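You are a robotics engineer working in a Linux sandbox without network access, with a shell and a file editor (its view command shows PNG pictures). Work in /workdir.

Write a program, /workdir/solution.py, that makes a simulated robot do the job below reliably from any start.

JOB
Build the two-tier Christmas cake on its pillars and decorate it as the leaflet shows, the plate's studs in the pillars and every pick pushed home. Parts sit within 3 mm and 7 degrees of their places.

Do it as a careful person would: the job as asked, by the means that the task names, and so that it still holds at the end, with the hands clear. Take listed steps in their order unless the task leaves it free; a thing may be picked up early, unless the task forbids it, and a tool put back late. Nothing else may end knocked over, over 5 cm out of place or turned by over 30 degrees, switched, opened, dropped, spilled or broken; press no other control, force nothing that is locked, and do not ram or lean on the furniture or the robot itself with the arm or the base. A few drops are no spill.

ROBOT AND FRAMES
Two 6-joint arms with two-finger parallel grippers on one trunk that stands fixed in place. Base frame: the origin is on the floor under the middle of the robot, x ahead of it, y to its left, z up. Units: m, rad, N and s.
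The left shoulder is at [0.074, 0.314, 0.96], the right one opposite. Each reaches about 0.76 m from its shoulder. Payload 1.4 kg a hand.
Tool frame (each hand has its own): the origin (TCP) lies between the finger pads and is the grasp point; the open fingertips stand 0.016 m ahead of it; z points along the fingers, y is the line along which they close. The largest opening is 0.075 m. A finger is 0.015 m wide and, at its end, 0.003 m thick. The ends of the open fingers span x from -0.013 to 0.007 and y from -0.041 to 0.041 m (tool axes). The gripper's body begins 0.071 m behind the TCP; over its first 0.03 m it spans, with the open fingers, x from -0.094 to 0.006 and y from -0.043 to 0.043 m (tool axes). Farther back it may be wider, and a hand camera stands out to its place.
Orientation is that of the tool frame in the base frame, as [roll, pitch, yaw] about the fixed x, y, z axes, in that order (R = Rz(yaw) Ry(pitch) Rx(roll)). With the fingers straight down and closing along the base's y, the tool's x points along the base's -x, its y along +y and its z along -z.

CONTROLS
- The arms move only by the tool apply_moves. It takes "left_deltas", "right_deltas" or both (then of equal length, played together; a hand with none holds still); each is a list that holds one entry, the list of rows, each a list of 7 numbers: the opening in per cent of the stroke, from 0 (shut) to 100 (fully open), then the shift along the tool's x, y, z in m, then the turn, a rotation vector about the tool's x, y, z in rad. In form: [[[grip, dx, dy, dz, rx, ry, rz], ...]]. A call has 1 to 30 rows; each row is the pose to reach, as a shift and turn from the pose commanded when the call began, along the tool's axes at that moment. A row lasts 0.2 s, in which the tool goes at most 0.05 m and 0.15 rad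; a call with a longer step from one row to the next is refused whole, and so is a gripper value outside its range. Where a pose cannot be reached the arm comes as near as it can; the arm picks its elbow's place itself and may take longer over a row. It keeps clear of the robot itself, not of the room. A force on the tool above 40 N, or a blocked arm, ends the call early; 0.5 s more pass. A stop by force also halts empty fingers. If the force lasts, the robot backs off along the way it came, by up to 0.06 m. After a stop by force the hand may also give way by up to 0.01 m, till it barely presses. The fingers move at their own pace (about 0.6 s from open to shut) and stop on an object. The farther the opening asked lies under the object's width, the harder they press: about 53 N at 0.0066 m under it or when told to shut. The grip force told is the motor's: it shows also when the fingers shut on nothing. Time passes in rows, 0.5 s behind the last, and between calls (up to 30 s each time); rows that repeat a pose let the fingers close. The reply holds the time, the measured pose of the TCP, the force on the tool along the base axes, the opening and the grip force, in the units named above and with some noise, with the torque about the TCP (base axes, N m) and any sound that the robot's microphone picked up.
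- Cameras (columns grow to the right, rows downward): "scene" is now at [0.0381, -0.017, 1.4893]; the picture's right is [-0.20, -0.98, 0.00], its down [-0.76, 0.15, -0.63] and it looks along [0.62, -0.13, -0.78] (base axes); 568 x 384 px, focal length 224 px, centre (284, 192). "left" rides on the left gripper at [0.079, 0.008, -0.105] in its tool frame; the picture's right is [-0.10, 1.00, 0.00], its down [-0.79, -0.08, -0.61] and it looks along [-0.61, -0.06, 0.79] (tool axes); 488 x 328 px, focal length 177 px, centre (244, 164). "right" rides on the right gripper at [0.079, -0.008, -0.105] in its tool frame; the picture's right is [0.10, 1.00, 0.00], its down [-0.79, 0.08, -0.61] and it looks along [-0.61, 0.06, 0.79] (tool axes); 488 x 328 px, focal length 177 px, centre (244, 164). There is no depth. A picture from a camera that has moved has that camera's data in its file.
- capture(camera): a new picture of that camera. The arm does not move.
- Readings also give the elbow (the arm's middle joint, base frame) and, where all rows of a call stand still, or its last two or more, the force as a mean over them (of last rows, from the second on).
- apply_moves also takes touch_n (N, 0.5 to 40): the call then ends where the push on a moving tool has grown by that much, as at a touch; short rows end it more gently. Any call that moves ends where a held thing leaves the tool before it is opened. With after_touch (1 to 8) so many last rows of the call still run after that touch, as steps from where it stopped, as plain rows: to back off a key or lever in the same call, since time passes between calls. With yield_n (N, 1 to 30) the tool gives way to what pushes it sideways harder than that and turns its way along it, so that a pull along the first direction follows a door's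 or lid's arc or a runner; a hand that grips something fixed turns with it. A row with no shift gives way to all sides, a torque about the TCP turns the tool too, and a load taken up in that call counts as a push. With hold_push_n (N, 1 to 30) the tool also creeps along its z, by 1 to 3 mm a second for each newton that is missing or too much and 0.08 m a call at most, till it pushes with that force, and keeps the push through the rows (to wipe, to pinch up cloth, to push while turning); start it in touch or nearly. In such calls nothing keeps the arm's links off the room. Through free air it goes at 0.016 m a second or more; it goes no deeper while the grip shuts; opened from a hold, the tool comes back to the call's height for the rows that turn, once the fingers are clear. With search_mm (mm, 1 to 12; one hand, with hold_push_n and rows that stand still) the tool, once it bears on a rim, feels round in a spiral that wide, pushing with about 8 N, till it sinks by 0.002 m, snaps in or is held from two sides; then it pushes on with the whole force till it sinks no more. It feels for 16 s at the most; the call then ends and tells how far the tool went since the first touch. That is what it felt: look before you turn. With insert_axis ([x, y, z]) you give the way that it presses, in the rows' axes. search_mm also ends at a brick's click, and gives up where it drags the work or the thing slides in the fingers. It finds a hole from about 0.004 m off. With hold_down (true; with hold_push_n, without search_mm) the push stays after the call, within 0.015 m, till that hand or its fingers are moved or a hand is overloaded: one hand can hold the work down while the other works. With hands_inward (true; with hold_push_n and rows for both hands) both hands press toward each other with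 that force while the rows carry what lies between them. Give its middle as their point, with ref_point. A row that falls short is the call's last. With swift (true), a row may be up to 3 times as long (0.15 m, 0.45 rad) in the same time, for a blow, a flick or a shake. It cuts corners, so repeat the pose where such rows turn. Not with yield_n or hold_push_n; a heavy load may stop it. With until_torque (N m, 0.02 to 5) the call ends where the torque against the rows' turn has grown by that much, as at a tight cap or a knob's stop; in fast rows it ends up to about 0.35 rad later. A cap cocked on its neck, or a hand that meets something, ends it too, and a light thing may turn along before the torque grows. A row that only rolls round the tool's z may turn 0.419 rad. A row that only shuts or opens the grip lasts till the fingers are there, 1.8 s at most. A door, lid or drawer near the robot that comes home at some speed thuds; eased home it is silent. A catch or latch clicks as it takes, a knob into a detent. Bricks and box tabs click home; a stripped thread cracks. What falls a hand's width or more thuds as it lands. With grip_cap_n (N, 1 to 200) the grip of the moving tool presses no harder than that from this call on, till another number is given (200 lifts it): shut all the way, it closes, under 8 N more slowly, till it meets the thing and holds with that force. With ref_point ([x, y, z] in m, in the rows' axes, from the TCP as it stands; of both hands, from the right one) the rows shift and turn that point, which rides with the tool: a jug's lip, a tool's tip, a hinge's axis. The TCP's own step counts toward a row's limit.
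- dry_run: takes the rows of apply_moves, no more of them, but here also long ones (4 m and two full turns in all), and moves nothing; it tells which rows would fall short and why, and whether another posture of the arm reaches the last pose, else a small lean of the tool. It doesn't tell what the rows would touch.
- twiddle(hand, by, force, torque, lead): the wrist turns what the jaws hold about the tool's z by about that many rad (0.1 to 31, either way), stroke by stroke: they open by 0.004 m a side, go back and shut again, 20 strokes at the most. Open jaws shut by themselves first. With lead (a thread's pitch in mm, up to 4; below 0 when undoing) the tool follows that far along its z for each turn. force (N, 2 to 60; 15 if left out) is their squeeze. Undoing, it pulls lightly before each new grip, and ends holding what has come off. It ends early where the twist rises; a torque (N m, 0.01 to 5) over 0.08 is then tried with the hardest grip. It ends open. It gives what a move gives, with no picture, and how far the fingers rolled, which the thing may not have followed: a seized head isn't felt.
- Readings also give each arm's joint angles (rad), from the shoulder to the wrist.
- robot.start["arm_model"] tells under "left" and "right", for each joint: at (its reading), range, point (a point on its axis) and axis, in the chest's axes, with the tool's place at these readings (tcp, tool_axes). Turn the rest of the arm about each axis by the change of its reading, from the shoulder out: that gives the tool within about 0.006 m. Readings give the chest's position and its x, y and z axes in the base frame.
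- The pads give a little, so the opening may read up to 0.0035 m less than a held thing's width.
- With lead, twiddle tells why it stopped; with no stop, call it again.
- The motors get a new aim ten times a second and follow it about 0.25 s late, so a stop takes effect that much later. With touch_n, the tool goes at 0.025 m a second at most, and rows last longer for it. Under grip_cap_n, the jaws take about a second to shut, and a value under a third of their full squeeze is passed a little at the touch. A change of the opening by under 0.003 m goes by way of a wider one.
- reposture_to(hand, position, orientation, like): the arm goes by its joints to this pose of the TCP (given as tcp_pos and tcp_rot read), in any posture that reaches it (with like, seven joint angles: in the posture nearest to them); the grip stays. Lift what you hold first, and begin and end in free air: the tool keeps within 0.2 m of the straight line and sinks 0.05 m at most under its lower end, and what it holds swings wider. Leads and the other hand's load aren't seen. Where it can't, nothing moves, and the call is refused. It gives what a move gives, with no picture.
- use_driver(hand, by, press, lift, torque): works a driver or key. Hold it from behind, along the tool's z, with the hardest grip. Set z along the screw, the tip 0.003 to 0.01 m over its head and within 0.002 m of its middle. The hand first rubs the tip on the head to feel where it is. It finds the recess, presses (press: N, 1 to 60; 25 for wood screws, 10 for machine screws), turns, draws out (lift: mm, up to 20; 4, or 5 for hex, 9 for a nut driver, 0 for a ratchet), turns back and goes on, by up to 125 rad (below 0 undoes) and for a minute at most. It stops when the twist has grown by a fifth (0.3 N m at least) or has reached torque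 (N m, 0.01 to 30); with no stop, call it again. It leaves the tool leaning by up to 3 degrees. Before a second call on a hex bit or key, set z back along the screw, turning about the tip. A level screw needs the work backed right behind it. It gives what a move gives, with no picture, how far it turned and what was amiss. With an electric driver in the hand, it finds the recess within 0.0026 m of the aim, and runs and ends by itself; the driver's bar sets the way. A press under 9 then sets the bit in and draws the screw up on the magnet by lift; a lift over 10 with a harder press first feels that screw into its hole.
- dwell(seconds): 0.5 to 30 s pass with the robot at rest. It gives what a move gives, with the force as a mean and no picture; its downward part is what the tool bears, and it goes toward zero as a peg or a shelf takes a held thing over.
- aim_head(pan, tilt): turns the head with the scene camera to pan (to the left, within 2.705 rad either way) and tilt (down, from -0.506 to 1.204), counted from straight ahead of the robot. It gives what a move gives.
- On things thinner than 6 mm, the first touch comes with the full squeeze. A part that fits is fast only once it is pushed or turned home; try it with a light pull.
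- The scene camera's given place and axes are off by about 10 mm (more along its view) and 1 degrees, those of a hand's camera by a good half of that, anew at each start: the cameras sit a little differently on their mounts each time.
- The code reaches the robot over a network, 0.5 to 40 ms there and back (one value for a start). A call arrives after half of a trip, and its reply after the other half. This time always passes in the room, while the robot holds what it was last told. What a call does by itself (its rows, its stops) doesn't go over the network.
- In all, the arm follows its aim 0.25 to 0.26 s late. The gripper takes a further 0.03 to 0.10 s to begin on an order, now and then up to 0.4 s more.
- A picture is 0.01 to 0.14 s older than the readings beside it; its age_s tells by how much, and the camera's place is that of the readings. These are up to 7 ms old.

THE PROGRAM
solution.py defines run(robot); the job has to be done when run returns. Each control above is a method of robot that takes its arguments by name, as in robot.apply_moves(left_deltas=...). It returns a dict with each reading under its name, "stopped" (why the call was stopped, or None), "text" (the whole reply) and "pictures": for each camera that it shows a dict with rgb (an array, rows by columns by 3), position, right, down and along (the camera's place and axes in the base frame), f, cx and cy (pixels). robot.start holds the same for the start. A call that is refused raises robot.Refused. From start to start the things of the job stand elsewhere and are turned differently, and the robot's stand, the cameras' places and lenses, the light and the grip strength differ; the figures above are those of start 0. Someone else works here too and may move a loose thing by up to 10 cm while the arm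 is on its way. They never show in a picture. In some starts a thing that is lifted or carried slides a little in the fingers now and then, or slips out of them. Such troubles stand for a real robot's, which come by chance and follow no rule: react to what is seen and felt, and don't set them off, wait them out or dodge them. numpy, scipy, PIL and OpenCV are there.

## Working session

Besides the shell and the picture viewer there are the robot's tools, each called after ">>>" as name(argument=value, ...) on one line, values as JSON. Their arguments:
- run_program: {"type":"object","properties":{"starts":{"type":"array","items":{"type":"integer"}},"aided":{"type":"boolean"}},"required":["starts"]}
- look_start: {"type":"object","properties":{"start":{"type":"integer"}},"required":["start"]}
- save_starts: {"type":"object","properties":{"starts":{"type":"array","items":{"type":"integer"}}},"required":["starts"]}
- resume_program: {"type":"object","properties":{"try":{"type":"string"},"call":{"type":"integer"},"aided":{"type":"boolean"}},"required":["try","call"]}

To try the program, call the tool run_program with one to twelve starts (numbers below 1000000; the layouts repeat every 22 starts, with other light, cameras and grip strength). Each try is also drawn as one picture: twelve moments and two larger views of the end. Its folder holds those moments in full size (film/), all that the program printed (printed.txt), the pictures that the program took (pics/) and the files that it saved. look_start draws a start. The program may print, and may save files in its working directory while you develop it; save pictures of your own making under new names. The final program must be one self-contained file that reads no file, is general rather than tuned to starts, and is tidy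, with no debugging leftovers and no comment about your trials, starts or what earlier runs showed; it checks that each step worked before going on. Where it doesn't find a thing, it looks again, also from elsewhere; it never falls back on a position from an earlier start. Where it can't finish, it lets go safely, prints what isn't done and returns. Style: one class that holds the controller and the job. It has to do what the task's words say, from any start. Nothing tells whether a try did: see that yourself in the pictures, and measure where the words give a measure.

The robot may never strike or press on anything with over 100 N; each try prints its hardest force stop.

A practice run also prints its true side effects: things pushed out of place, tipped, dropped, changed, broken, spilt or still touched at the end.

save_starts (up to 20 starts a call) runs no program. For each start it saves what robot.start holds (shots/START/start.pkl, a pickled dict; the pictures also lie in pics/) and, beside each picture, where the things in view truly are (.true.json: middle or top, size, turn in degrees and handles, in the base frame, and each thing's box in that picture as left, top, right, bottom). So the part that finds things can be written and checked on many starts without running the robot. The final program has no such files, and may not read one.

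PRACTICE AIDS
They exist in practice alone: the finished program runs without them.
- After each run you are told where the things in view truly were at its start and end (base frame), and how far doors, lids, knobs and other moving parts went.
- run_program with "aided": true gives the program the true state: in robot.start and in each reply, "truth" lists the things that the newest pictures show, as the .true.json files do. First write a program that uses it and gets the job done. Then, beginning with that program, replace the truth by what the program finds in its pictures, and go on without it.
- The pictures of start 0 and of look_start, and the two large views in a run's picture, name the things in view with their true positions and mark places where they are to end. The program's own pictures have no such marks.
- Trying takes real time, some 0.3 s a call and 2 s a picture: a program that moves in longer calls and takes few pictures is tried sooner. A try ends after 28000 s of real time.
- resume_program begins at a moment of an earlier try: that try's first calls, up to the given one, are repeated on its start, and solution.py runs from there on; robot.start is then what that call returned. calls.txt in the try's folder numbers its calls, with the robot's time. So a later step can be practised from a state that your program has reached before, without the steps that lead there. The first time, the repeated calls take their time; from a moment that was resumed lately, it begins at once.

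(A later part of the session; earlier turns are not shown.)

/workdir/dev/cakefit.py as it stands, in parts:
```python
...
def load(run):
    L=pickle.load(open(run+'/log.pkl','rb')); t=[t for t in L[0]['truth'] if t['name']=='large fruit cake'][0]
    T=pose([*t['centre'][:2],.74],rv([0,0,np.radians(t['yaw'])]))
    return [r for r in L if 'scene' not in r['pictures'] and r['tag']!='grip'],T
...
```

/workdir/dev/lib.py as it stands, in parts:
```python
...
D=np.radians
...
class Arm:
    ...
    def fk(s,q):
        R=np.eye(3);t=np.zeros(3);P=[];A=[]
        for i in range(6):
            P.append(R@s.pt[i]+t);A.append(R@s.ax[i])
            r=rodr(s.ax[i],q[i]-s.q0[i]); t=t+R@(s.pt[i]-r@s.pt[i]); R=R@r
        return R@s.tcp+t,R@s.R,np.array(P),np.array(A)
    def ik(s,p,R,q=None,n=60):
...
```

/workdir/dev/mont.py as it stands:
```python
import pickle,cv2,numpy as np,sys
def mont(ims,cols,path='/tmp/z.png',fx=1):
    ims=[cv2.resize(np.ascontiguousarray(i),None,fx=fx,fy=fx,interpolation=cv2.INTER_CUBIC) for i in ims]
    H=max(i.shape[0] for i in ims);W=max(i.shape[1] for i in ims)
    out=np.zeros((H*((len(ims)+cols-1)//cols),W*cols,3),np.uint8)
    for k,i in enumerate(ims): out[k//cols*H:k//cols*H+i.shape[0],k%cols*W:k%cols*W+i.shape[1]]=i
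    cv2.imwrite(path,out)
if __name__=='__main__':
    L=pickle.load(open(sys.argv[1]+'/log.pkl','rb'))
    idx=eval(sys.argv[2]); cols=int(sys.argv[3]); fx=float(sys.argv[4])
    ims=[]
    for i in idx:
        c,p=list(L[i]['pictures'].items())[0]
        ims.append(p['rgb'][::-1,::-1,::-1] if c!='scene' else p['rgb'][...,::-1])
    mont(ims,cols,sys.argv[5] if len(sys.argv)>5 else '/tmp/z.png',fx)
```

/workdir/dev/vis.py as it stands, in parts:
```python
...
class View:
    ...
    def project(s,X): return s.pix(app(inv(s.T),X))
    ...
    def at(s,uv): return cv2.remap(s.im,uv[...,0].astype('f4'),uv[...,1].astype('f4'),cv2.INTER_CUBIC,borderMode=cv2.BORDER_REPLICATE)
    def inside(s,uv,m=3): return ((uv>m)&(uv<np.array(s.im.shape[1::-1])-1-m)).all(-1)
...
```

>>> run_program(starts=[5])

```text
start 5: the program ran to its end; ended at 71 s after 54 calls; force stops 0; side effects: none; picture: runs/008_start5/film.png
truly, at the start (base frame, m): large fruit cake middle [0.564, -0.054, 0.783], turned -108.0 degrees; cake pillar middle [0.577, 0.324, 0.817], turned -85.0 degrees; holly pick middle [0.431, 0.306, 0.773], turned -85.0 degrees; cake pillar middle [0.582, 0.264, 0.817], turned -85.0 degrees; holly pick middle [0.435, 0.248, 0.773], turned -45.0 degrees; cake pillar middle [0.587, 0.204, 0.817], turned -85.0 degrees; holly pick middle [0.438, 0.189, 0.773], turned -5.0 degrees; sugar fir tree middle [0.498, 0.287, 0.792], turned -85.0 degrees; separator plate middle [0.463, -0.41, 0.763], turned -98.0 degrees; small fruit cake middle [0.627, -0.3, 0.77], turned -74.0 degrees; snowflake topper middle [0.504, 0.217, 0.789], turned -85.0 degrees; pillar block middle [0.512, 0.258, 0.758], turned -85.0 degrees
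truly, at the end (base frame, m): large fruit cake middle [0.564, -0.054, 0.783], turned -108.0 degrees; cake pillar middle [0.577, 0.324, 0.817], turned -85.0 degrees; holly pick middle [0.431, 0.306, 0.773], turned -85.0 degrees; cake pillar middle [0.582, 0.264, 0.817], turned -85.0 degrees; holly pick middle [0.435, 0.248, 0.773], turned -45.0 degrees; cake pillar middle [0.587, 0.204, 0.817], turned -85.0 degrees; holly pick middle [0.438, 0.189, 0.773], turned -5.0 degrees; sugar fir tree middle [0.498, 0.287, 0.792], turned -85.0 degrees; separator plate middle [0.463, -0.41, 0.763], turned -98.0 degrees; small fruit cake middle [0.627, -0.3, 0.77], turned -74.0 degrees; snowflake topper middle [0.504, 0.217, 0.789], turned -85.0 degrees; two-tier fruitcake leaflet middle [0.872, -0.15, 0.873], turned -76.0 degrees; pillar block middle [0.512, 0.258, 0.758], turned -85.0 degrees
ow', 'right_tcp_pos', 'right_tcp_rot', 'right_force', 'right_moment', 'right_opening', 'right_finger_force', 'right_joint angles', 'right_elbow', "right joints allow a turn about the tool's z of", 'chest position', 'chest axes', 'head pan, tilt', 'stopped in row 15 (right hand)', 'pictures']
after 55.0 pos [  20.8  -50.4 -146.3] err [ 0.3  0.4 -0.1] [ 0.  -0.   0.2] dq [ 0.3  1.1 -1.9  0.9 -2.1 -1.3] F [-4.0, 0.1, 1.6] None
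after 55.8 pos [  20.9  -50.4 -146.3] err [ 0.4  0.4 -0.1] [ 0.  -0.   0.2] dq [ 0.3  1.5 -2.7  1.3 -2.1 -1.3] F [-2.2, 1.2, 1.9] None
raised 58.5 pos [  22.3  -49.7 -121.3] err [ 1.8  1.1 -5.1] [-0.  -0.5  0.3] dq [  1.9  10.4   5.5 -23.8  -2.8  -1.3] F [3.1, -0.5, -0.9] None
near 59.8 pos [  21.1  -49.4 -144.1] err [ 0.6  1.4 -0.9] [0.1 0.1 0.2] dq [ 2.3  4.2 -5.6  3.5 -0.7  0.1] F [-2.7, 1.0, 0.9] None
press 61.0 pos [  21.3  -49.4 -145.9] err [0.8 1.4 0.3] [0.1 0.1 0.2] dq [ 2.4  2.5 -7.5  7.  -0.6  0.2] F [-0.6, 0.4, 0.9] None
press 62.1 pos [  21.6  -49.8 -147. ] err [1.1 1.  2.2] [ 0.  -0.1  0.2] dq [ 1.8 -1.8 -5.5  6.4 -1.2 -0.1] F [-1.0, 0.6, 4.2] None
press 63.2 pos [  21.2  -50.8 -147.6] err [0.7 0.  4.6] [ 0.  -0.1  0. ] dq [ 0.  -7.6 -4.3 11.  -1.   0.1] F [-4.0, 1.4, 8.9] None
press 64.4 pos [  21.2  -50.3 -148.3] err [0.7 0.5 6.9] [ 0.  -0.1  0.2] dq [  0.6 -13.2  -3.2  15.5  -1.9  -1. ] F [-6.2, 1.3, 12.1] None
press 65.5 pos [  21.3  -49.4 -149.4] err [0.8 1.4 8.8] [ 0.1 -0.1  0.2] dq [  1.7 -17.9  -2.   19.1  -3.2  -0.2] F [-8.9, 2.0, 16.5] None
press 66.6 pos [  21.3  -49.1 -150.3] err [ 0.8  1.7 10.9] [0.1 0.1 0.2] dq [  2.5 -21.1  -6.3  29.6  -2.2  -0.5] F [-16.2, 3.2, 21.2] None
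press 67.8 pos [  21.3  -49.3 -151.3] err [ 0.8  1.5 12.9] [0.1 0.2 0.2] dq [  2.3 -25.   -7.9  36.   -1.6   0.1] F [-19.5, 4.3, 25.7] None
press 68.9 pos [  20.9  -49.2 -152.1] err [ 0.4  1.6 15.1] [0.3 0.2 0.3] dq [  1.1 -30.9  -6.1  41.4  -6.4  -0.9] F [-21.2, 4.8, 30.3] None
up 71.0 pos [ 20.5 -47.7 -72.3] err [ 0.   3.1 -5.1] [ 0.2 -0.4  0.4] dq [  3.2  -2.3  28.8 -33.2  -6.3   0.5] F [-0.2, 0.5, -1.3] None
{'stopped': None, 'text': 'right hand would fall short: row 1 (row 1: the arm is stretched; short by 0.411 m and 0.0 rad; no clear posture reaches the last pose from here)', 'right hand would fall short': 'row 1 (row 1: the arm is stretched; short by 0.411 m and 0.0 rad; no clear posture reaches the last pose from here)', 'pictures': {}}
{'stopped': None, 'text': 'every row is in reach', 'every row is in reach': '', 'pictures': {}}
```

```bash
cd /workdir; cat runs/008_start5/printed.txt | cut -c1-900 | head -42
```

```text
arrive 2.3 pos [-8.1  1.9 -3.4] err [-8.1  1.9 -3.4] [0.4 2.  0.9] dq [ -1.7  -5.8   4.1  37.2 -11.7 -12.3] F [-2.9, -0.3, -1.4] None
row 3.1 pos [-2.6  0.7 -0.3] err [-2.6  0.7 -0.3] [0.2 0.6 0.5] dq [-1.3 -3.5  1.2 12.7 -7.3 -5.9] F [-3.2, 1.0, 0.3] None
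row 3.8 pos [-2.6  0.7 -0.3] err [-2.6  0.7 -0.3] [0.2 0.6 0.5] dq [-1.3 -3.5  1.2 12.7 -7.3 -5.9] F [-3.3, 0.5, 0.3] None
row 4.5 pos [-2.5  0.7 -0.3] err [-2.5  0.7 -0.3] [0.2 0.6 0.5] dq [-1.2 -3.1  0.6 13.  -7.3 -5.9] F [-2.7, -0.5, 0.1] None
row 5.3 pos [-2.4  0.7 -0.2] err [-2.4  0.7 -0.2] [0.2 0.6 0.5] dq [-1.2 -2.8 -0.3 13.6 -7.3 -5.8] F [-3.2, 0.9, -0.3] None
row 6.0 pos [-2.4  0.7 -0.2] err [-2.4  0.7 -0.2] [0.1 0.5 0.5] dq [-1.2 -4.2  3.1  9.6 -7.3 -5.8] F [-2.6, 0.3, 0.2] None
dwell 8.5 pos [-2.2  0.7 -0.2] err [-2.2  0.7 -0.2] [0.1 0.5 0.5] dq [-1.1 -3.4  1.7 10.1 -7.2 -5.8] F [-3.0, 1.3, 0.5] None
dwell 11.1 pos [-2.1  0.7 -0.2] err [-2.1  0.7 -0.2] [0.1 0.5 0.5] dq [-1.1 -3.   1.1 10.4 -7.2 -5.8] F [-2.8, 0.6, 0.7] None
dwell 13.6 pos [-2.   0.8 -0.1] err [-2.   0.8 -0.1] [0.1 0.5 0.3] dq [-0.5 -2.8  0.3 10.9 -5.4 -3.9] F [-1.3, -0.1, 1.3] None
step[0, 0, -0.001] 14.3 pos [-1.8  1.  -1.5] err [-1.8  1.  -0.5] [0.2 0.6 0.3] dq [-0.  -0.4 -3.2 14.  -5.  -3.6] F [-3.7, 0.6, 0.3] None
step[0, 0, -0.001] 15.1 pos [-1.4  1.2 -2. ] err [-1.4  1.2  0. ] [0.2 0.5 0.3] dq [ 0.5 -0.1 -5.1 14.6 -4.7 -3.2] F [-1.5, -0.4, 0.6] None
step[0, 0, -0.001] 15.8 pos [-0.5  0.3 -1.8] err [-0.5  0.3  1.2] [0.1 0.3 0.3] dq [-1.   0.1 -8.1 13.5 -5.8 -4.2] F [0.2, 0.5, 1.3] None
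step[0, 0, -0.001] 16.5 pos [-1.1  0.  -3. ] err [-1.1  0.   1. ] [0.1 0.3 0.3] dq [-1.6 -1.9 -4.  11.3 -5.5 -4. ] F [0.0, 0.4, 1.9] None
step[0, 0, -0.001] 17.2 pos [-1.1  0.5 -4. ] err [-1.1  0.5  1. ] [0.1 0.3 0.3] dq [-0.8 -2.2 -3.4 11.1 -5.6 -4.1] F [-0.4, 0.5, 0.7] None
step[0, 0.001, 0] 18.0 pos [-0.9  0.9 -3.9] err [-0.9 -0.1  1.1] [0.1 0.2 0.3] dq [-2.  -2.4 -2.4  8.2 -6.4 -4.9] F [0.9, 0.0, 1.3] None
step[0, 0.001, 0] 18.7 pos [-0.8  2.6 -4.2] err [-0.8  0.6  0.8] [0.1 0.3 0.3] dq [-0.5 -0.9 -4.8 11.2 -5.4 -3.9] F [0.7, -0.6, 1.5] None
step[0, 0.001, 0] 19.4 pos [-0.8  3.  -4.3] err [-0.8  0.   0.7] [0.1 0.3 0.3] dq [-1.7 -0.4 -5.3 11.1 -6.3 -4.7] F [0.2, -0.7, 0.3] None
step[0, 0.001, 0] 20.2 pos [-1.3  4.5 -5.3] err [-1.3  0.5 -0.3] [0.1 0.4 0.3] dq [-0.9 -0.9 -0.8  8.1 -5.7 -4.1] F [2.1, -1.0, 0.4] None
step[0, 0.001, 0] 20.9 pos [-1.3  5.6 -5.2] err [-1.3  0.6 -0.2] [0.1 0.5 0.3] dq [-0.7  0.2 -4.2 12.4 -5.6 -4. ] F [1.8, -1.6, -0.3] None
step[0.001, 0, 0] 21.6 pos [-1.2  5.7 -5.4] err [-2.2  0.7 -0.4] [0.1 0.5 0.3] dq [-0.8 -3.2  2.3  9.3 -5.6 -4. ] F [-1.2, -0.1, 0.3] None
step[0.001, 0, 0] 22.4 pos [ 0.3  5.5 -4.1] err [-1.7  0.5  0.9] [0.1 0.2 0.3] dq [-1.  -5.8  4.1  5.  -5.8 -4.2] F [-3.4, -0.5, 0.4] None
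step[0.001, 0, 0] 23.1 pos [ 0.8  5.3 -4.3] err [-2.2  0.3  0.7] [0.1 0.2 0.3] dq [-1.6 -7.5  7.8  3.  -6.2 -4.6] F [-3.4, -0.6, -1.0] None
step[0.001, 0, 0] 23.8 pos [ 3.7  4.9 -2. ] err [-0.3 -0.1  3. ] [ 0.  -0.2  0.3] dq [-1.7 -6.8  1.2  1.9 -6.3 -4.7] F [-2.5, 0.7, -0.1] None
step[0.001, 0, 0] 24.6 pos [ 5.4  4.7 -1.8] err [ 0.4 -0.3  3.2] [-0.  -0.4  0.3] dq [-1.9 -6.   0.9 -1.5 -6.4 -4.8] F [-4.5, 0.3, -0.1] None
step[0, 0, 0.001] 25.3 pos [ 5.5  4.9 -1.7] err [ 0.5 -0.1  2.3] [-0.  -0.4  0.3] dq [-1.4 -4.8  2.5 -4.3 -6.1 -4.5] F [-2.6, 0.3, -0.2] None
step[0, 0, 0.001] 26.0 pos [ 5.5  4.9 -1.6] err [ 0.5 -0.1  1.4] [-0.  -0.4  0.3] dq [-1.4 -3.8  4.5 -7.3 -6.1 -4.5] F [-2.7, -0.1, 0.1] None
step[0, 0, 0.001] 26.8 pos [ 5.9  4.7 -0.9] err [ 0.9 -0.3  1.1] [-0.  -0.5  0.3] dq [ -1.7  -3.1   5.7 -11.2  -6.3  -4.7] F [-2.1, 0.4, -0.3] None
step[0, 0, 0.001] 27.5 pos [ 5.8  4.9 -0.7] err [ 0.8 -0.1  0.3] [-0.  -0.5  0.3] dq [ -1.3  -2.8   8.5 -14.3  -6.   -4.5] F [-1.0, -0.1, 0.6] None
step[0, 0, 0.001] 28.2 pos [6.  4.6 0.3] err [ 1.  -0.4  0.3] [-0.  -0.5  0.3] dq [ -1.7  -1.8   6.8 -13.6  -5.6  -4. ] F [-3.0, 0.3, 0.2] None
up 29.1 pos [ 4.1  0.5 50.1] err [4.1 0.5 0.1] [-0.1 -1.3 -0.1] dq [  2.   -1.3  14.4 -35.7   0.8   4.2] F [0.1, 0.9, -0.3] None
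slow down 33.1 pos [-1.9  0.3  2.1] err [-1.9  0.3  2.1] [ 0.1  0.4 -0.3] dq [ 0.4 -5.  -4.4 16.8  3.   4.6] F [-0.4, 0.7, 0.9] None
slow up 37.0 pos [ 2.5 -0.4 46.8] err [ 2.5 -0.4 -3.2] [ 0.1 -0.  -0.1] dq [-0.2 12.8 -8.5 -3.9 -0.2  3.4] F [0.7, 0.6, -1.5] None
long hold 42.0 pos [0.1 0.4 1.8] err [0.1 0.4 1.8] [ 0.1  0.4 -0.2] dq [  1.2   3.2 -17.   21.1   2.8   4.4] F [0.2, 0.3, 0.4] None
low 43.9 pos [  19.6  -51.4 -119. ] err [-0.4 -1.4  1. ] [ 0.3  0.2 -0.7] dq [-2.3  1.5 -9.9 13.3  2.9  9.5] F [-3.6, 1.2, 1.2] None
touch 46.6 pos [  17.8  -49.9 -145.4] err [-2.2  0.1 24.6] [ 0.3  0.4 -0.8] dq [  0.  -58.8   6.3  60.2   6.2  12. ] F [-1.8, -0.7, 0.7] stopped in row 11 (right hand): the force on the tool changed by as much as was asked; the commanded pose now lies on the row's line, as far along as the tool got
time: 46.6 ['right_elbow: [0.305, -0.3658, 1.0831]', "right joints allow a turn about the tool's z of: [2.094, -1.92]", 'chest position: [-0.0001, -0.0001, 0.9601]', 'chest axes: [[1.0, 0.0, 0.0], [0.0, 1.0, 0.0], [0.0, 0.0, 1.0]]', 'head pan, tilt: [-0.209, 0.904]', "stopped in row 11 (right hand): the force on the tool changed by as much as was asked; the commanded pose now lies on the row's line, as far along as the tool got"] ['stopped', 'text', 'time', 'left_tcp_pos', 'left_tcp_rot', 'left_force', 'left_moment', 'left_opening', 'left_finger_force', 'left_joint angles', 'left_elbow', 'right_tcp_pos', 'right_tcp_rot', 'right_force', 'right_moment', 'right_opening', 'right_finger_force', 'right_joint angles', 'right_elbow', "right joints allow a turn about the tool's z of", 'chest position', 'chest axes', 'head pan, tilt', 'stopped in row 11 (right hand)', 'pictures']
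after 47.3 pos [  17.7  -49.7 -145.6] err [-0.1  0.2 -0.2] [ 0.  -0.1  0.2] dq [-0.3 -0.7  2.8 -2.9 -2.5 -1.7] F [1.0, -0.8, 0.2] None
after 48.0 pos [  17.7  -50.  -145.6] err [-0.1 -0.1 -0.2] [ 0.  -0.1  0.2] dq [-0.8 -0.4  2.1 -2.6 -2.9 -2.2] F [1.0, 0.1, 0.7] None
raised 50.8 pos [  20.2  -50.2 -116.8] err [ 2.4 -0.3 -1.4] [-0.1 -0.6  0.3] dq [ -0.5   5.5   0.9 -17.1  -4.5  -2.9] F [-0.5, -0.2, -1.4] None
touch 54.3 pos [  20.5  -50.8 -146.2] err [ 0.5 -0.8 23.8] [-0.1 -0.3  0.1] dq [ -1.6 -52.9   5.2  42.9  -2.6  -2.5] F [0.4, 0.2, 5.0] stopped in row 15 (right hand): the force on the tool changed by as much as was asked; the commanded pose now lies on the row's line, as far along as the tool got
time: 54.3 ['right_elbow: [0.3058, -0.367, 1.08]', "right joints allow a turn about the tool's z of: [2.094, -1.92]", 'chest position: [-0.0003, 0.0, 0.9601]', 'chest axes: [[1.0, 0.0, 0.0002], [0.0, 1.0, -0.0001], [-0.0002, 0.0001, 1.0]]', 'head pan, tilt: [-0.209, 0.904]', "stopped in row 15 (right hand): the force on the tool changed by as much as was asked; the commanded pose now lies on the row's line, as far along as the tool got"] ['stopped', 'text', 'time', 'left_tcp_pos', 'left_tcp_rot', 'left_force', 'left_moment', 'left_opening', 'left_finger_force', 'left_joint angles', 'left_elbow', 'right_tcp_pos', 'right_tcp_rot', 'right_force', 'right_moment', 'right_opening', 'right_finger_force', 'right_joint angles', 'right_elbow', "right joints allow a turn about the tool's z of", 'chest position', 'chest axes', 'head pan, tilt', 'stopped in row 15 (right hand)', 'pictures']
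after 55.0 pos [  20.8  -50.4 -146.3] err [ 0.3  0.4 -0.1] [ 0.  -0.   0.2] dq [ 0.3  1.1 -1.9  0.9 -2.1 -1.3] F [-4.0, 0.1, 1.6] None
```

```bash
cd /workdir; cat > /tmp/a.py <<'E'
import sys; sys.path.insert(0,'dev')
from cakefit import *
g,out=pickle.load(open('dev/poses.pkl','rb'))
L,T=load('runs/007_start5'); ims=[]
for o in [o for o in out if o['run']=='007_start5' and o['h']=='left'][:35]:
    r=[r for r in L if r['read']['time']==o['read']['time']][0]
    v=View(r['pictures']['left']); v.T=o['T']
    X,Y=np.meshgrid(np.arange(.42,.32,-.0005),np.arange(.1,-.2,-.001),indexing='ij')
    uv=v.project(np.stack([X,Y,0*X+.74],-1))
    if v.inside(uv).mean()>.8:
        im=np.clip(v.at(uv),0,255)[...,::-1].astype('u1').copy()
        for x in (.35,.36,.37,.38): cv2.line(im,(0,int((.42-x)/.0005)),(15,int((.42-x)/.0005)),(0,255,0),1)
        ims.append(im)
mont(ims[:8],4,'/tmp/z.png',1.2)
E
python3 /tmp/a.py
```

```text
(no output)
```

View /tmp/z.png

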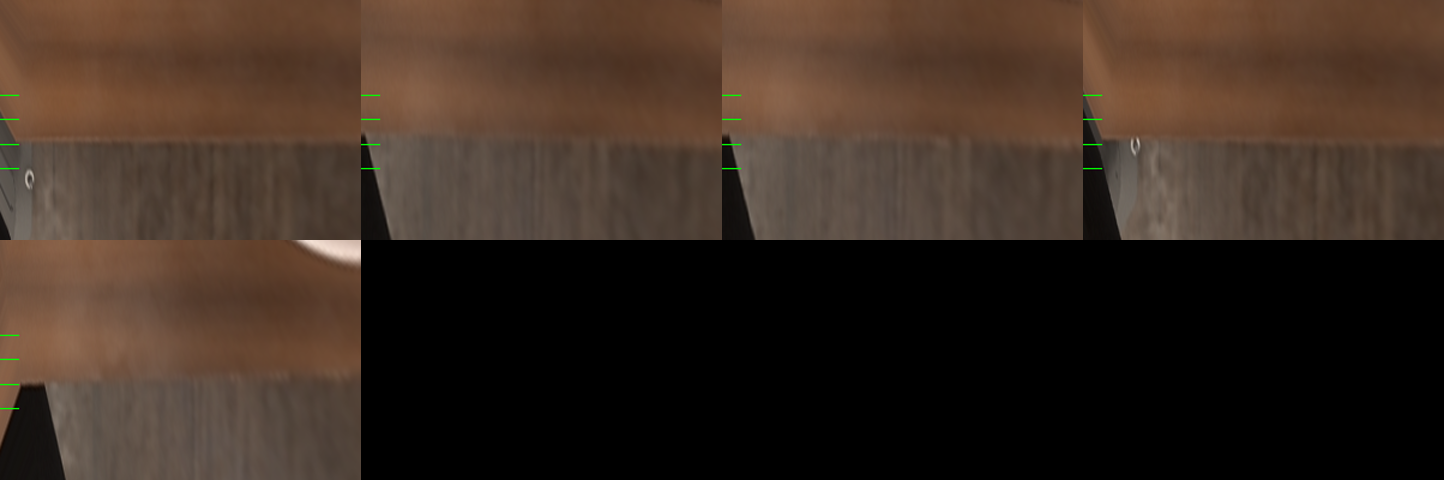

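```bash
cd /workdir; cat > /tmp/a.py <<'E'
import sys; sys.path.insert(0,'dev')
from lib import *
for s,pts in((3,[(100,282),(450,272),(283,370)]),(6,[(45,282),(415,213),(457,283),(283,330)])):
    st=pickle.load(open(f'shots/{s}/start.pkl','rb')); p=st['pictures']['scene']
    for u,v in pts:
        d=p['along']+p['right']*(u-p['cx'])/p['f']+p['down']*(v-p['cy'])/p['f']; print(s,(u,v),p['position']+d*(.893-p['position'][2])/d[2])
L=Arm(st['arm_model']['left']); Rr=Arm(st['arm_model']['right']); np.set_printoptions(precision=2)
def side(psi,sg):
    z=np.array([np.cos(psi),np.sin(psi),0]); x=sg*np.array([-z[1],z[0],0]); return np.c_[x,np.cross(z,x),z]
for A,nm,ys,ps in((L,'L',(-.1,-.2,-.3),(0,-20,-40,-60,-80)),(Rr,'R',(-.1,.0,-.5),(-70,-50,40,60,80))):
 for y in ys:
  for psi in ps:
    for sg in(1,-1):
        p=np.array([.345,y,.77]); b=np.arctan2(p[1]-A.pt[0][1],.15)
        q,e=A.ik(p,side(D(psi),sg),np.array([b*A.ax[0][2],1.2,1.5,-.8,1.57,sg*1.]),200)
        if e>1e-3: q,e=A.ik(p,side(D(psi),sg),np.array([b*A.ax[0][2],1.2,1.5,-.8,1.57,-sg*1.]),200)
        if e<1e-3: P=A.fk(q)[2]; print(nm,y,psi,sg,q,'elbow',P[2],'wrist',P[3],P[4])
E
python3 /tmp/a.py
```

```text
3 (100, 282) [0.1516 0.4728 0.893 ]
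3 (450, 272) [ 0.1943 -0.4288  0.893 ]
3 (283, 370) [-0.0136  0.0027  0.893 ]
6 (45, 282) [0.2138 0.5024 0.893 ]
6 (415, 213) [ 0.1057 -0.4093  0.893 ]
6 (457, 283) [-0.0754 -0.4127  0.893 ]
6 (283, 330) [-0.0444  0.0018  0.893 ]
L -0.1 0 1 [ 1.31  1.42  1.53 -1.38  2.88 -1.57] elbow [0.13 0.03 1.  ] wrist [ 0.16 -0.07  0.77] [ 0.18 -0.14  0.81]
L -0.2 0 1 [ 1.36  1.72  0.74 -0.88  2.93 -1.57] elbow [0.12 0.03 0.92] wrist [ 0.16 -0.17  0.77] [ 0.18 -0.24  0.81]
L -0.2 0 -1 [ 1.32  1.44  1.47 -1.34  2.89  1.57] elbow [0.13 0.03 0.99] wrist [ 0.16 -0.08  0.77] [ 0.18 -0.16  0.81]
L -0.2 -20 1 [ 1.34  1.5   1.3  -1.22  2.56 -1.57] elbow [0.12 0.02 0.98] wrist [ 0.16 -0.11  0.77] [ 0.17 -0.18  0.81]
L -0.2 -20 -1 [ 1.23  1.38  1.71 -1.51  2.45  1.57] elbow [0.15 0.04 1.01] wrist [ 0.18 -0.03  0.77] [ 0.2  -0.1   0.81]
L -0.2 -40 1 [ 1.28  1.4   1.61 -1.44  2.15 -1.57] elbow [0.14 0.03 1.  ] wrist [ 0.17 -0.06  0.77] [ 0.19 -0.13  0.81]
L -0.2 -80 -1 [ 0.83  1.4   1.62 -1.44  1.01  1.57] elbow [0.25 0.09 1.01] wrist [0.31 0.03 0.77] [ 0.36 -0.03  0.81]
L -0.3 0 -1 [ 1.36  1.82  0.52 -0.76  2.93  1.57] elbow [0.12 0.03 0.9 ] wrist [ 0.16 -0.18  0.77] [ 0.18 -0.26  0.81]
L -0.3 -20 -1 [ 1.29  1.56  1.11 -1.1   2.51  1.57] elbow [0.14 0.03 0.96] wrist [ 0.18 -0.13  0.77] [ 0.2  -0.2   0.81]
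L -0.3 -40 1 [ 1.33  1.64  0.92 -0.99  2.2  -1.57] elbow [0.13 0.02 0.94] wrist [ 0.17 -0.15  0.77] [ 0.19 -0.23  0.81]
L -0.3 -40 -1 [ 1.19  1.49  1.31 -1.23  2.06  1.57] elbow [0.17 0.04 0.98] wrist [ 0.22 -0.09  0.77] [ 0.25 -0.16  0.81]
L -0.3 -60 1 [ 1.24  1.52  1.24 -1.19  1.76 -1.57] elbow [0.15 0.03 0.97] wrist [ 0.2  -0.11  0.77] [ 0.22 -0.18  0.81]
L -0.3 -60 -1 [ 1.07  1.49  1.31 -1.23  1.59  1.57] elbow [0.2  0.05 0.98] wrist [ 0.26 -0.07  0.77] [ 0.3  -0.13  0.81]
L -0.3 -80 1 [ 1.12  1.48  1.33 -1.25  1.3  -1.57] elbow [0.18 0.04 0.98] wrist [ 0.24 -0.08  0.77] [ 0.27 -0.14  0.81]
L -0.3 -80 -1 [ 0.96  1.57  1.1  -1.1   1.14  1.57] elbow [0.22 0.07 0.96] wrist [ 0.32 -0.07  0.77] [ 0.36 -0.13  0.81]
```

```bash
cd /workdir; ls; ls dev runs; cat dev/lib.py; cat dev/vis.py
```

```text
dev
pics
runs
shots
solution.py
start0
dev:
cakefit.py
errm.py
geo.py
kin.py
lib.py
mont.py
poses.pkl
vis.py

runs:
002_start1
003_start5
004_start5
005_start5
006_start5
007_start13
007_start3
007_start5
008_start5
import numpy as np, pickle, cv2
from scipy.spatial.transform import Rotation as Rot
np.set_printoptions(precision=4,suppress=True,linewidth=200)
def rv(v): return Rot.from_rotvec(v).as_matrix()
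def logr(R): return Rot.from_matrix(R).as_rotvec()
def tool(yaw,tilt): return rv([0,0,yaw])@rv([0,-tilt,0])@np.diag([-1.,1,-1])
D=np.radians
class B:
    def __init__(s,robot):
        s.r=robot; s.last=robot.start; s.cmd={}; s.grip={'left':100,'right':100}; s.log=[]; s.moves=[]; s.verbose=False
        for h in('left','right'): s.cmd[h]=s.pose(h)
    def pose(s,h): return np.array(s.last[h+'_tcp_pos']),Rot.from_euler('xyz',s.last[h+'_tcp_rot']).as_matrix()
    def rows(s,h,p,R,g,n):
        p0,R0=s.cmd[h]; d=R0.T@(np.array(p)-p0); w=logr(R0.T@R)
        return [[g,*map(float,d*k/n),*map(float,w*k/n)] for k in range(1,n+1)]
    def go(s,h,p,R=None,g=None,step=.04,hold=0,show=False,**kw):
        p=np.array(p,float)
        if R is None: R=s.cmd[h][1]
        if g is not None: s.grip[h]=g
        p0,R0=s.cmd[h]
        n=int(max(1,np.ceil(np.linalg.norm(p-p0)/step),np.ceil(np.linalg.norm(logr(R0.T@R))/.13)))
        rows=s.rows(h,p,R,s.grip[h],n); rows+=[rows[-1]]*hold
        s.last=s.r.apply_moves(**{h+'_deltas':[rows]},**kw)
        s.cmd[h]=(p,R)
        a,b=s.pose(h)
        s.moves.append((h,p,R,{k:v for k,v in s.last.items() if k not in('pictures','truth')}))
        if s.verbose: print(h,'goal',p,'err',(a-p)*1e3,np.degrees(logr(b@R.T)),'F',s.last[h+'_force'],s.last['stopped'],list(s.last['pictures']) if s.last.get('pictures') else '')
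        if show: print(s.last['text'])
        return s.last
    def cap(s,c,tag=''):
        r=s.r.capture(camera=c); r['tag']=tag; r['read']={k:v for k,v in s.last.items() if k not in('pictures','truth')}; r['cmd']=dict(s.cmd); s.log.append(r); return r
    def save(s): pickle.dump(s.log,open('log.pkl','wb')); pickle.dump((s.r.start,s.moves),open('moves.pkl','wb'))
BASE={'left':np.array([.06,.3]),'right':np.array([.06,-.3])}
def polar(h,yaw,r,z): return [BASE[h][0]+r*np.cos(yaw),BASE[h][1]+r*np.sin(yaw),z]
def at(h,xy,back,z,tilt,dyaw=0):
    d=np.array(xy)-BASE[h]; y=np.arctan2(d[1],d[0])+D(dyaw)
    return [xy[0]-back*np.cos(y),xy[1]-back*np.sin(y),z],tool(y,D(tilt))
def tr(r,name): return [t for t in r['truth'] if t['name']==name]
def fine(b,h,p,R,n=3,**kw):
    p=np.array(p,float); cp,cR=p,R
    for i in range(n):
        b.go(h,cp,cR,**kw); a,A=b.pose(h)
        cp=cp+.8*(p-a); cR=rv(.8*logr(R@A.T))@cR
def rodr(a,t):
    x,y,z=a; K=np.array([[0,-z,y],[z,0,-x],[-y,x,0]]); return np.eye(3)+np.sin(t)*K+(1-np.cos(t))*K@K
class Arm:
    def __init__(s,m,chest=(0,0,.96)):
        idx=[0,1,3,4,5,6]
        s.q0=np.array(m['at'])[idx]; s.lim=np.array(m['range'])[idx]
        s.pt=np.array(m['point'])[idx]+chest; s.ax=np.array(m['axis'])[idx]; s.ax/=np.linalg.norm(s.ax,axis=1)[:,None]
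        s.tcp=np.array(m['tcp'])+chest; s.R=Rot.from_matrix(np.array(m['tool_axes']).T).as_matrix()
    def fk(s,q):
        R=np.eye(3);t=np.zeros(3);P=[];A=[]
        for i in range(6):
            P.append(R@s.pt[i]+t);A.append(R@s.ax[i])
            r=rodr(s.ax[i],q[i]-s.q0[i]); t=t+R@(s.pt[i]-r@s.pt[i]); R=R@r
        return R@s.tcp+t,R@s.R,np.array(P),np.array(A)
    def ik(s,p,R,q=None,n=60):
        q=s.q0.copy() if q is None else q.copy()
        for i in range(n):
            a,b,P,A=s.fk(q)
            e=np.r_[p-a,0.3*Rot.from_matrix(R@b.T).as_rotvec()]
            if np.linalg.norm(e)<1e-5: break
            J=np.vstack([np.cross(A,a-P).T,0.3*A.T])
            d=np.linalg.solve(J.T@J+1e-5*np.eye(6),J.T@e); d*=min(1,.4/np.abs(d).max())
            q=np.clip(q+d,s.lim[:,0],s.lim[:,1])
        return q,np.linalg.norm(e)
import numpy as np, cv2
from scipy.spatial import ConvexHull
from scipy.ndimage import gaussian_filter1d
from scipy.spatial.transform import Rotation as Rot
def rv(v): return Rot.from_rotvec(v).as_matrix()
def pose(p=(0,0,0),R=np.eye(3)):
    T=np.eye(4);T[:3,:3]=R;T[:3,3]=p;return T
def twist(x): return pose(x[:3],rv(x[3:6]))
def app(T,X): return np.asarray(X)@T[:3,:3].T+T[:3,3]
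def inv(T): return pose(-T[:3,:3].T@T[:3,3],T[:3,:3].T)
def lathe(prof,n=None):
    r,z=np.array(prof,float).T
    n=n or (64 if r.max()>.03 else 20)
    a=np.arange(n)*2*np.pi/n; r=r*(1+np.pi**2/(3*n*n))
    return np.stack([np.outer(r,np.cos(a)),np.outer(r,np.sin(a)),np.outer(z,a*0+1)],-1).reshape(-1,3)
def ball(c,r):
    t=np.linspace(.1,np.pi-.1,11); return lathe(np.c_[r*np.sin(t),r*np.cos(t)]*1.005,16)+c
class Piece:
    def __init__(s,kind,pts,use=True,planes=True):
        s.kind=kind;s.pts=np.asarray(pts,float);s.use=use
        s.mid=(s.pts.max(0)+s.pts.min(0))/2; s.rad=np.linalg.norm(s.pts-s.mid,axis=1).max()
        if planes: s.planes=np.unique(np.round(ConvexHull(s.pts).equations,6),axis=0)
    def hit(s,o,d):
        t=np.full(len(d),np.inf); m=s.mid-o; al=d@m
        k=np.flatnonzero((m@m-al*al<s.rad**2)&(al>-s.rad))
        if len(k):
            den=d[k]@s.planes[:,:3].T; den[den==0]=1e-12
            x=-(s.planes[:,:3]@o+s.planes[:,3])/den
            a=np.where(den<0,x,0).max(1); b=np.where(den>0,x,np.inf).min(1)
            t[k]=np.where(a<b,a,np.inf)
        return t
def ramp(x,a,b): return np.clip((x-a)/(b-a),0,1)
def member(kind,c):
    R,G,B=c[...,0]+2,c[...,1]+2,c[...,2]+2
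    a=(R-G)/(R+G);b=(G-B)/(G+B);v=np.maximum(R,G)
    if kind in('icing','white'): return ramp(a,.17,.12)*ramp(a,-.08,-.04)*ramp(b,.17,.11)*ramp(v,60,85)
    if kind=='board': return ramp(a,.15,.10)*ramp(a,-.08,-.04)*ramp(b,.15,.10)*ramp(v,50,70)
    if kind=='red': return ramp(a-.5*b,.2,.32)*ramp(v,35,55)
    if kind=='green': return ramp(a,-.06,-.18)
    if kind=='gold': return ramp(b,.36,.48)*ramp(a,0,.05)*ramp(a,.36,.3)*ramp(v,40,60)
    if kind=='wood': return ramp(b,.12,.18)*ramp(b,.5,.42)*ramp(a,.05,.09)*ramp(a,.28,.22)
    if kind=='dark': return ramp(v,110,75)*ramp(a,.2,.14)*ramp(a,-.12,-.06)
class View:
    def __init__(s,pic):
        s.im=pic['rgb'].astype(np.float32); s.f=pic['f']; s.c=np.array([pic['cx'],pic['cy']])-.5
        s.T0=pose(pic['position'],Rot.from_matrix(np.c_[pic['right'],pic['down'],pic['along']]).as_matrix()); s.T=s.T0.copy()
    def pix(s,Xc): return Xc[...,:2]/np.maximum(Xc[...,2:],1e-3)*s.f+s.c
    def project(s,X): return s.pix(app(inv(s.T),X))
    def rays(s,uv):
        d=np.c_[(uv-s.c)/s.f,np.ones(len(uv))]; return d/np.linalg.norm(d,axis=1)[:,None]
    def at(s,uv): return cv2.remap(s.im,uv[...,0].astype('f4'),uv[...,1].astype('f4'),cv2.INTER_CUBIC,borderMode=cv2.BORDER_REPLICATE)
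    def inside(s,uv,m=3): return ((uv>m)&(uv<np.array(s.im.shape[1::-1])-1-m)).all(-1)
    def cast(s,uv,bodies):
        d=s.rays(uv); best=np.full(len(d),np.inf); who=np.full(len(d),None,object)
        for pieces,T in bodies:
            M=inv(T)@s.T; dd=d@M[:3,:3].T
            for p in pieces:
                t=p.hit(M[:3,3],dd); k=t<best; best[k]=t[k]; who[k]=p
        return best,who
    def outline(s,pieces,T,bodies,gap=3.):
        M=inv(s.T)@T; out=[]
        for i,p in enumerate(pieces):
            if not p.use: continue
            Xc=app(M,p.pts)
            if Xc[:,2].min()<.01: continue
            uv=s.pix(Xc); h=cv2.convexHull(uv.astype('f4'),returnPoints=False)[:,0]; h2=np.roll(h,-1)
            e=uv[h2]-uv[h]; L=np.linalg.norm(e,axis=1)+1e-9; cum=np.r_[0,np.cumsum(L)]
            t=np.arange(gap/2,min(cum[-1],3000),gap); k=np.searchsorted(cum,t)-1; w=(t-cum[k])/L[k]
            w=(w/Xc[h2[k],2]/(w/Xc[h2[k],2]+(1-w)/Xc[h[k],2]))[:,None]
            X=p.pts[h[k]]*(1-w)+p.pts[h2[k]]*w
            n=np.c_[e[k,1],-e[k,0]]/L[k,None]
            out.append(np.c_[X,n,np.full(len(X),i)])
        if not out: return np.zeros((0,3)),np.zeros((0,2)),np.zeros((0,2)),np.zeros(0,int)
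        o=np.vstack(out); X,n,idx=o[:,:3],o[:,3:5],o[:,5].astype(int)
        Xc=app(M,X); uv=s.pix(Xc); k=s.inside(uv); X,n,idx,uv,Xc=X[k],n[k],idx[k],uv[k],Xc[k]
        dist=np.linalg.norm(Xc,axis=1)
        ti,wi=s.cast(uv-1.5*n,bodies); to,wo=s.cast(uv+1.5*n,bodies)
        kind=np.array([pieces[i].kind for i in idx])
        ki=np.array([w.kind if w else '' for w in wi]); ko=np.array([w.kind if w else '' for w in wo])
        ok=(ki==kind)&(ko!=kind)&np.array([w in pieces for w in wi],bool)&(to>dist-.004)
        return X[ok],n[ok],uv[ok],idx[ok]
    def edges(s,uv,n,kind,reach):
        t=np.arange(-reach-3,reach+3.01,.5); tang=n[:,::-1]*[1,-1]
        P=uv[:,None]+t[None,:,None]*n[:,None]
        c=sum(s.at(P+k*tang[:,None]) for k in(-.8,0,.8))/3
        g=np.linalg.norm(gaussian_filter1d(c,1.4,axis=1,order=1),axis=2)*2
        m=np.zeros(g.shape)
        for k in set(kind): m[kind==k]=member(k,c[kind==k])
        inner=np.roll(m,4,1); outer=np.roll(m,-4,1)
        peak=(g>=np.roll(g,1,1))&(g>np.roll(g,-1,1))&(np.abs(t)<=reach)&s.inside(P,2)
        sc=peak*np.minimum(g,35)*inner*(1-.7*outer)*np.exp(-.5*(t/reach)**2)
        j=sc.argmax(1); i=np.arange(len(j)); j=np.clip(j,1,len(t)-2)
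        a,b,d=g[i,j-1],g[i,j],g[i,j+1]
        off=t[j]+.25*(a-d)/np.minimum(a-2*b+d,-1e-6)
        return off,ramp(sc[i,j],2,14)
```

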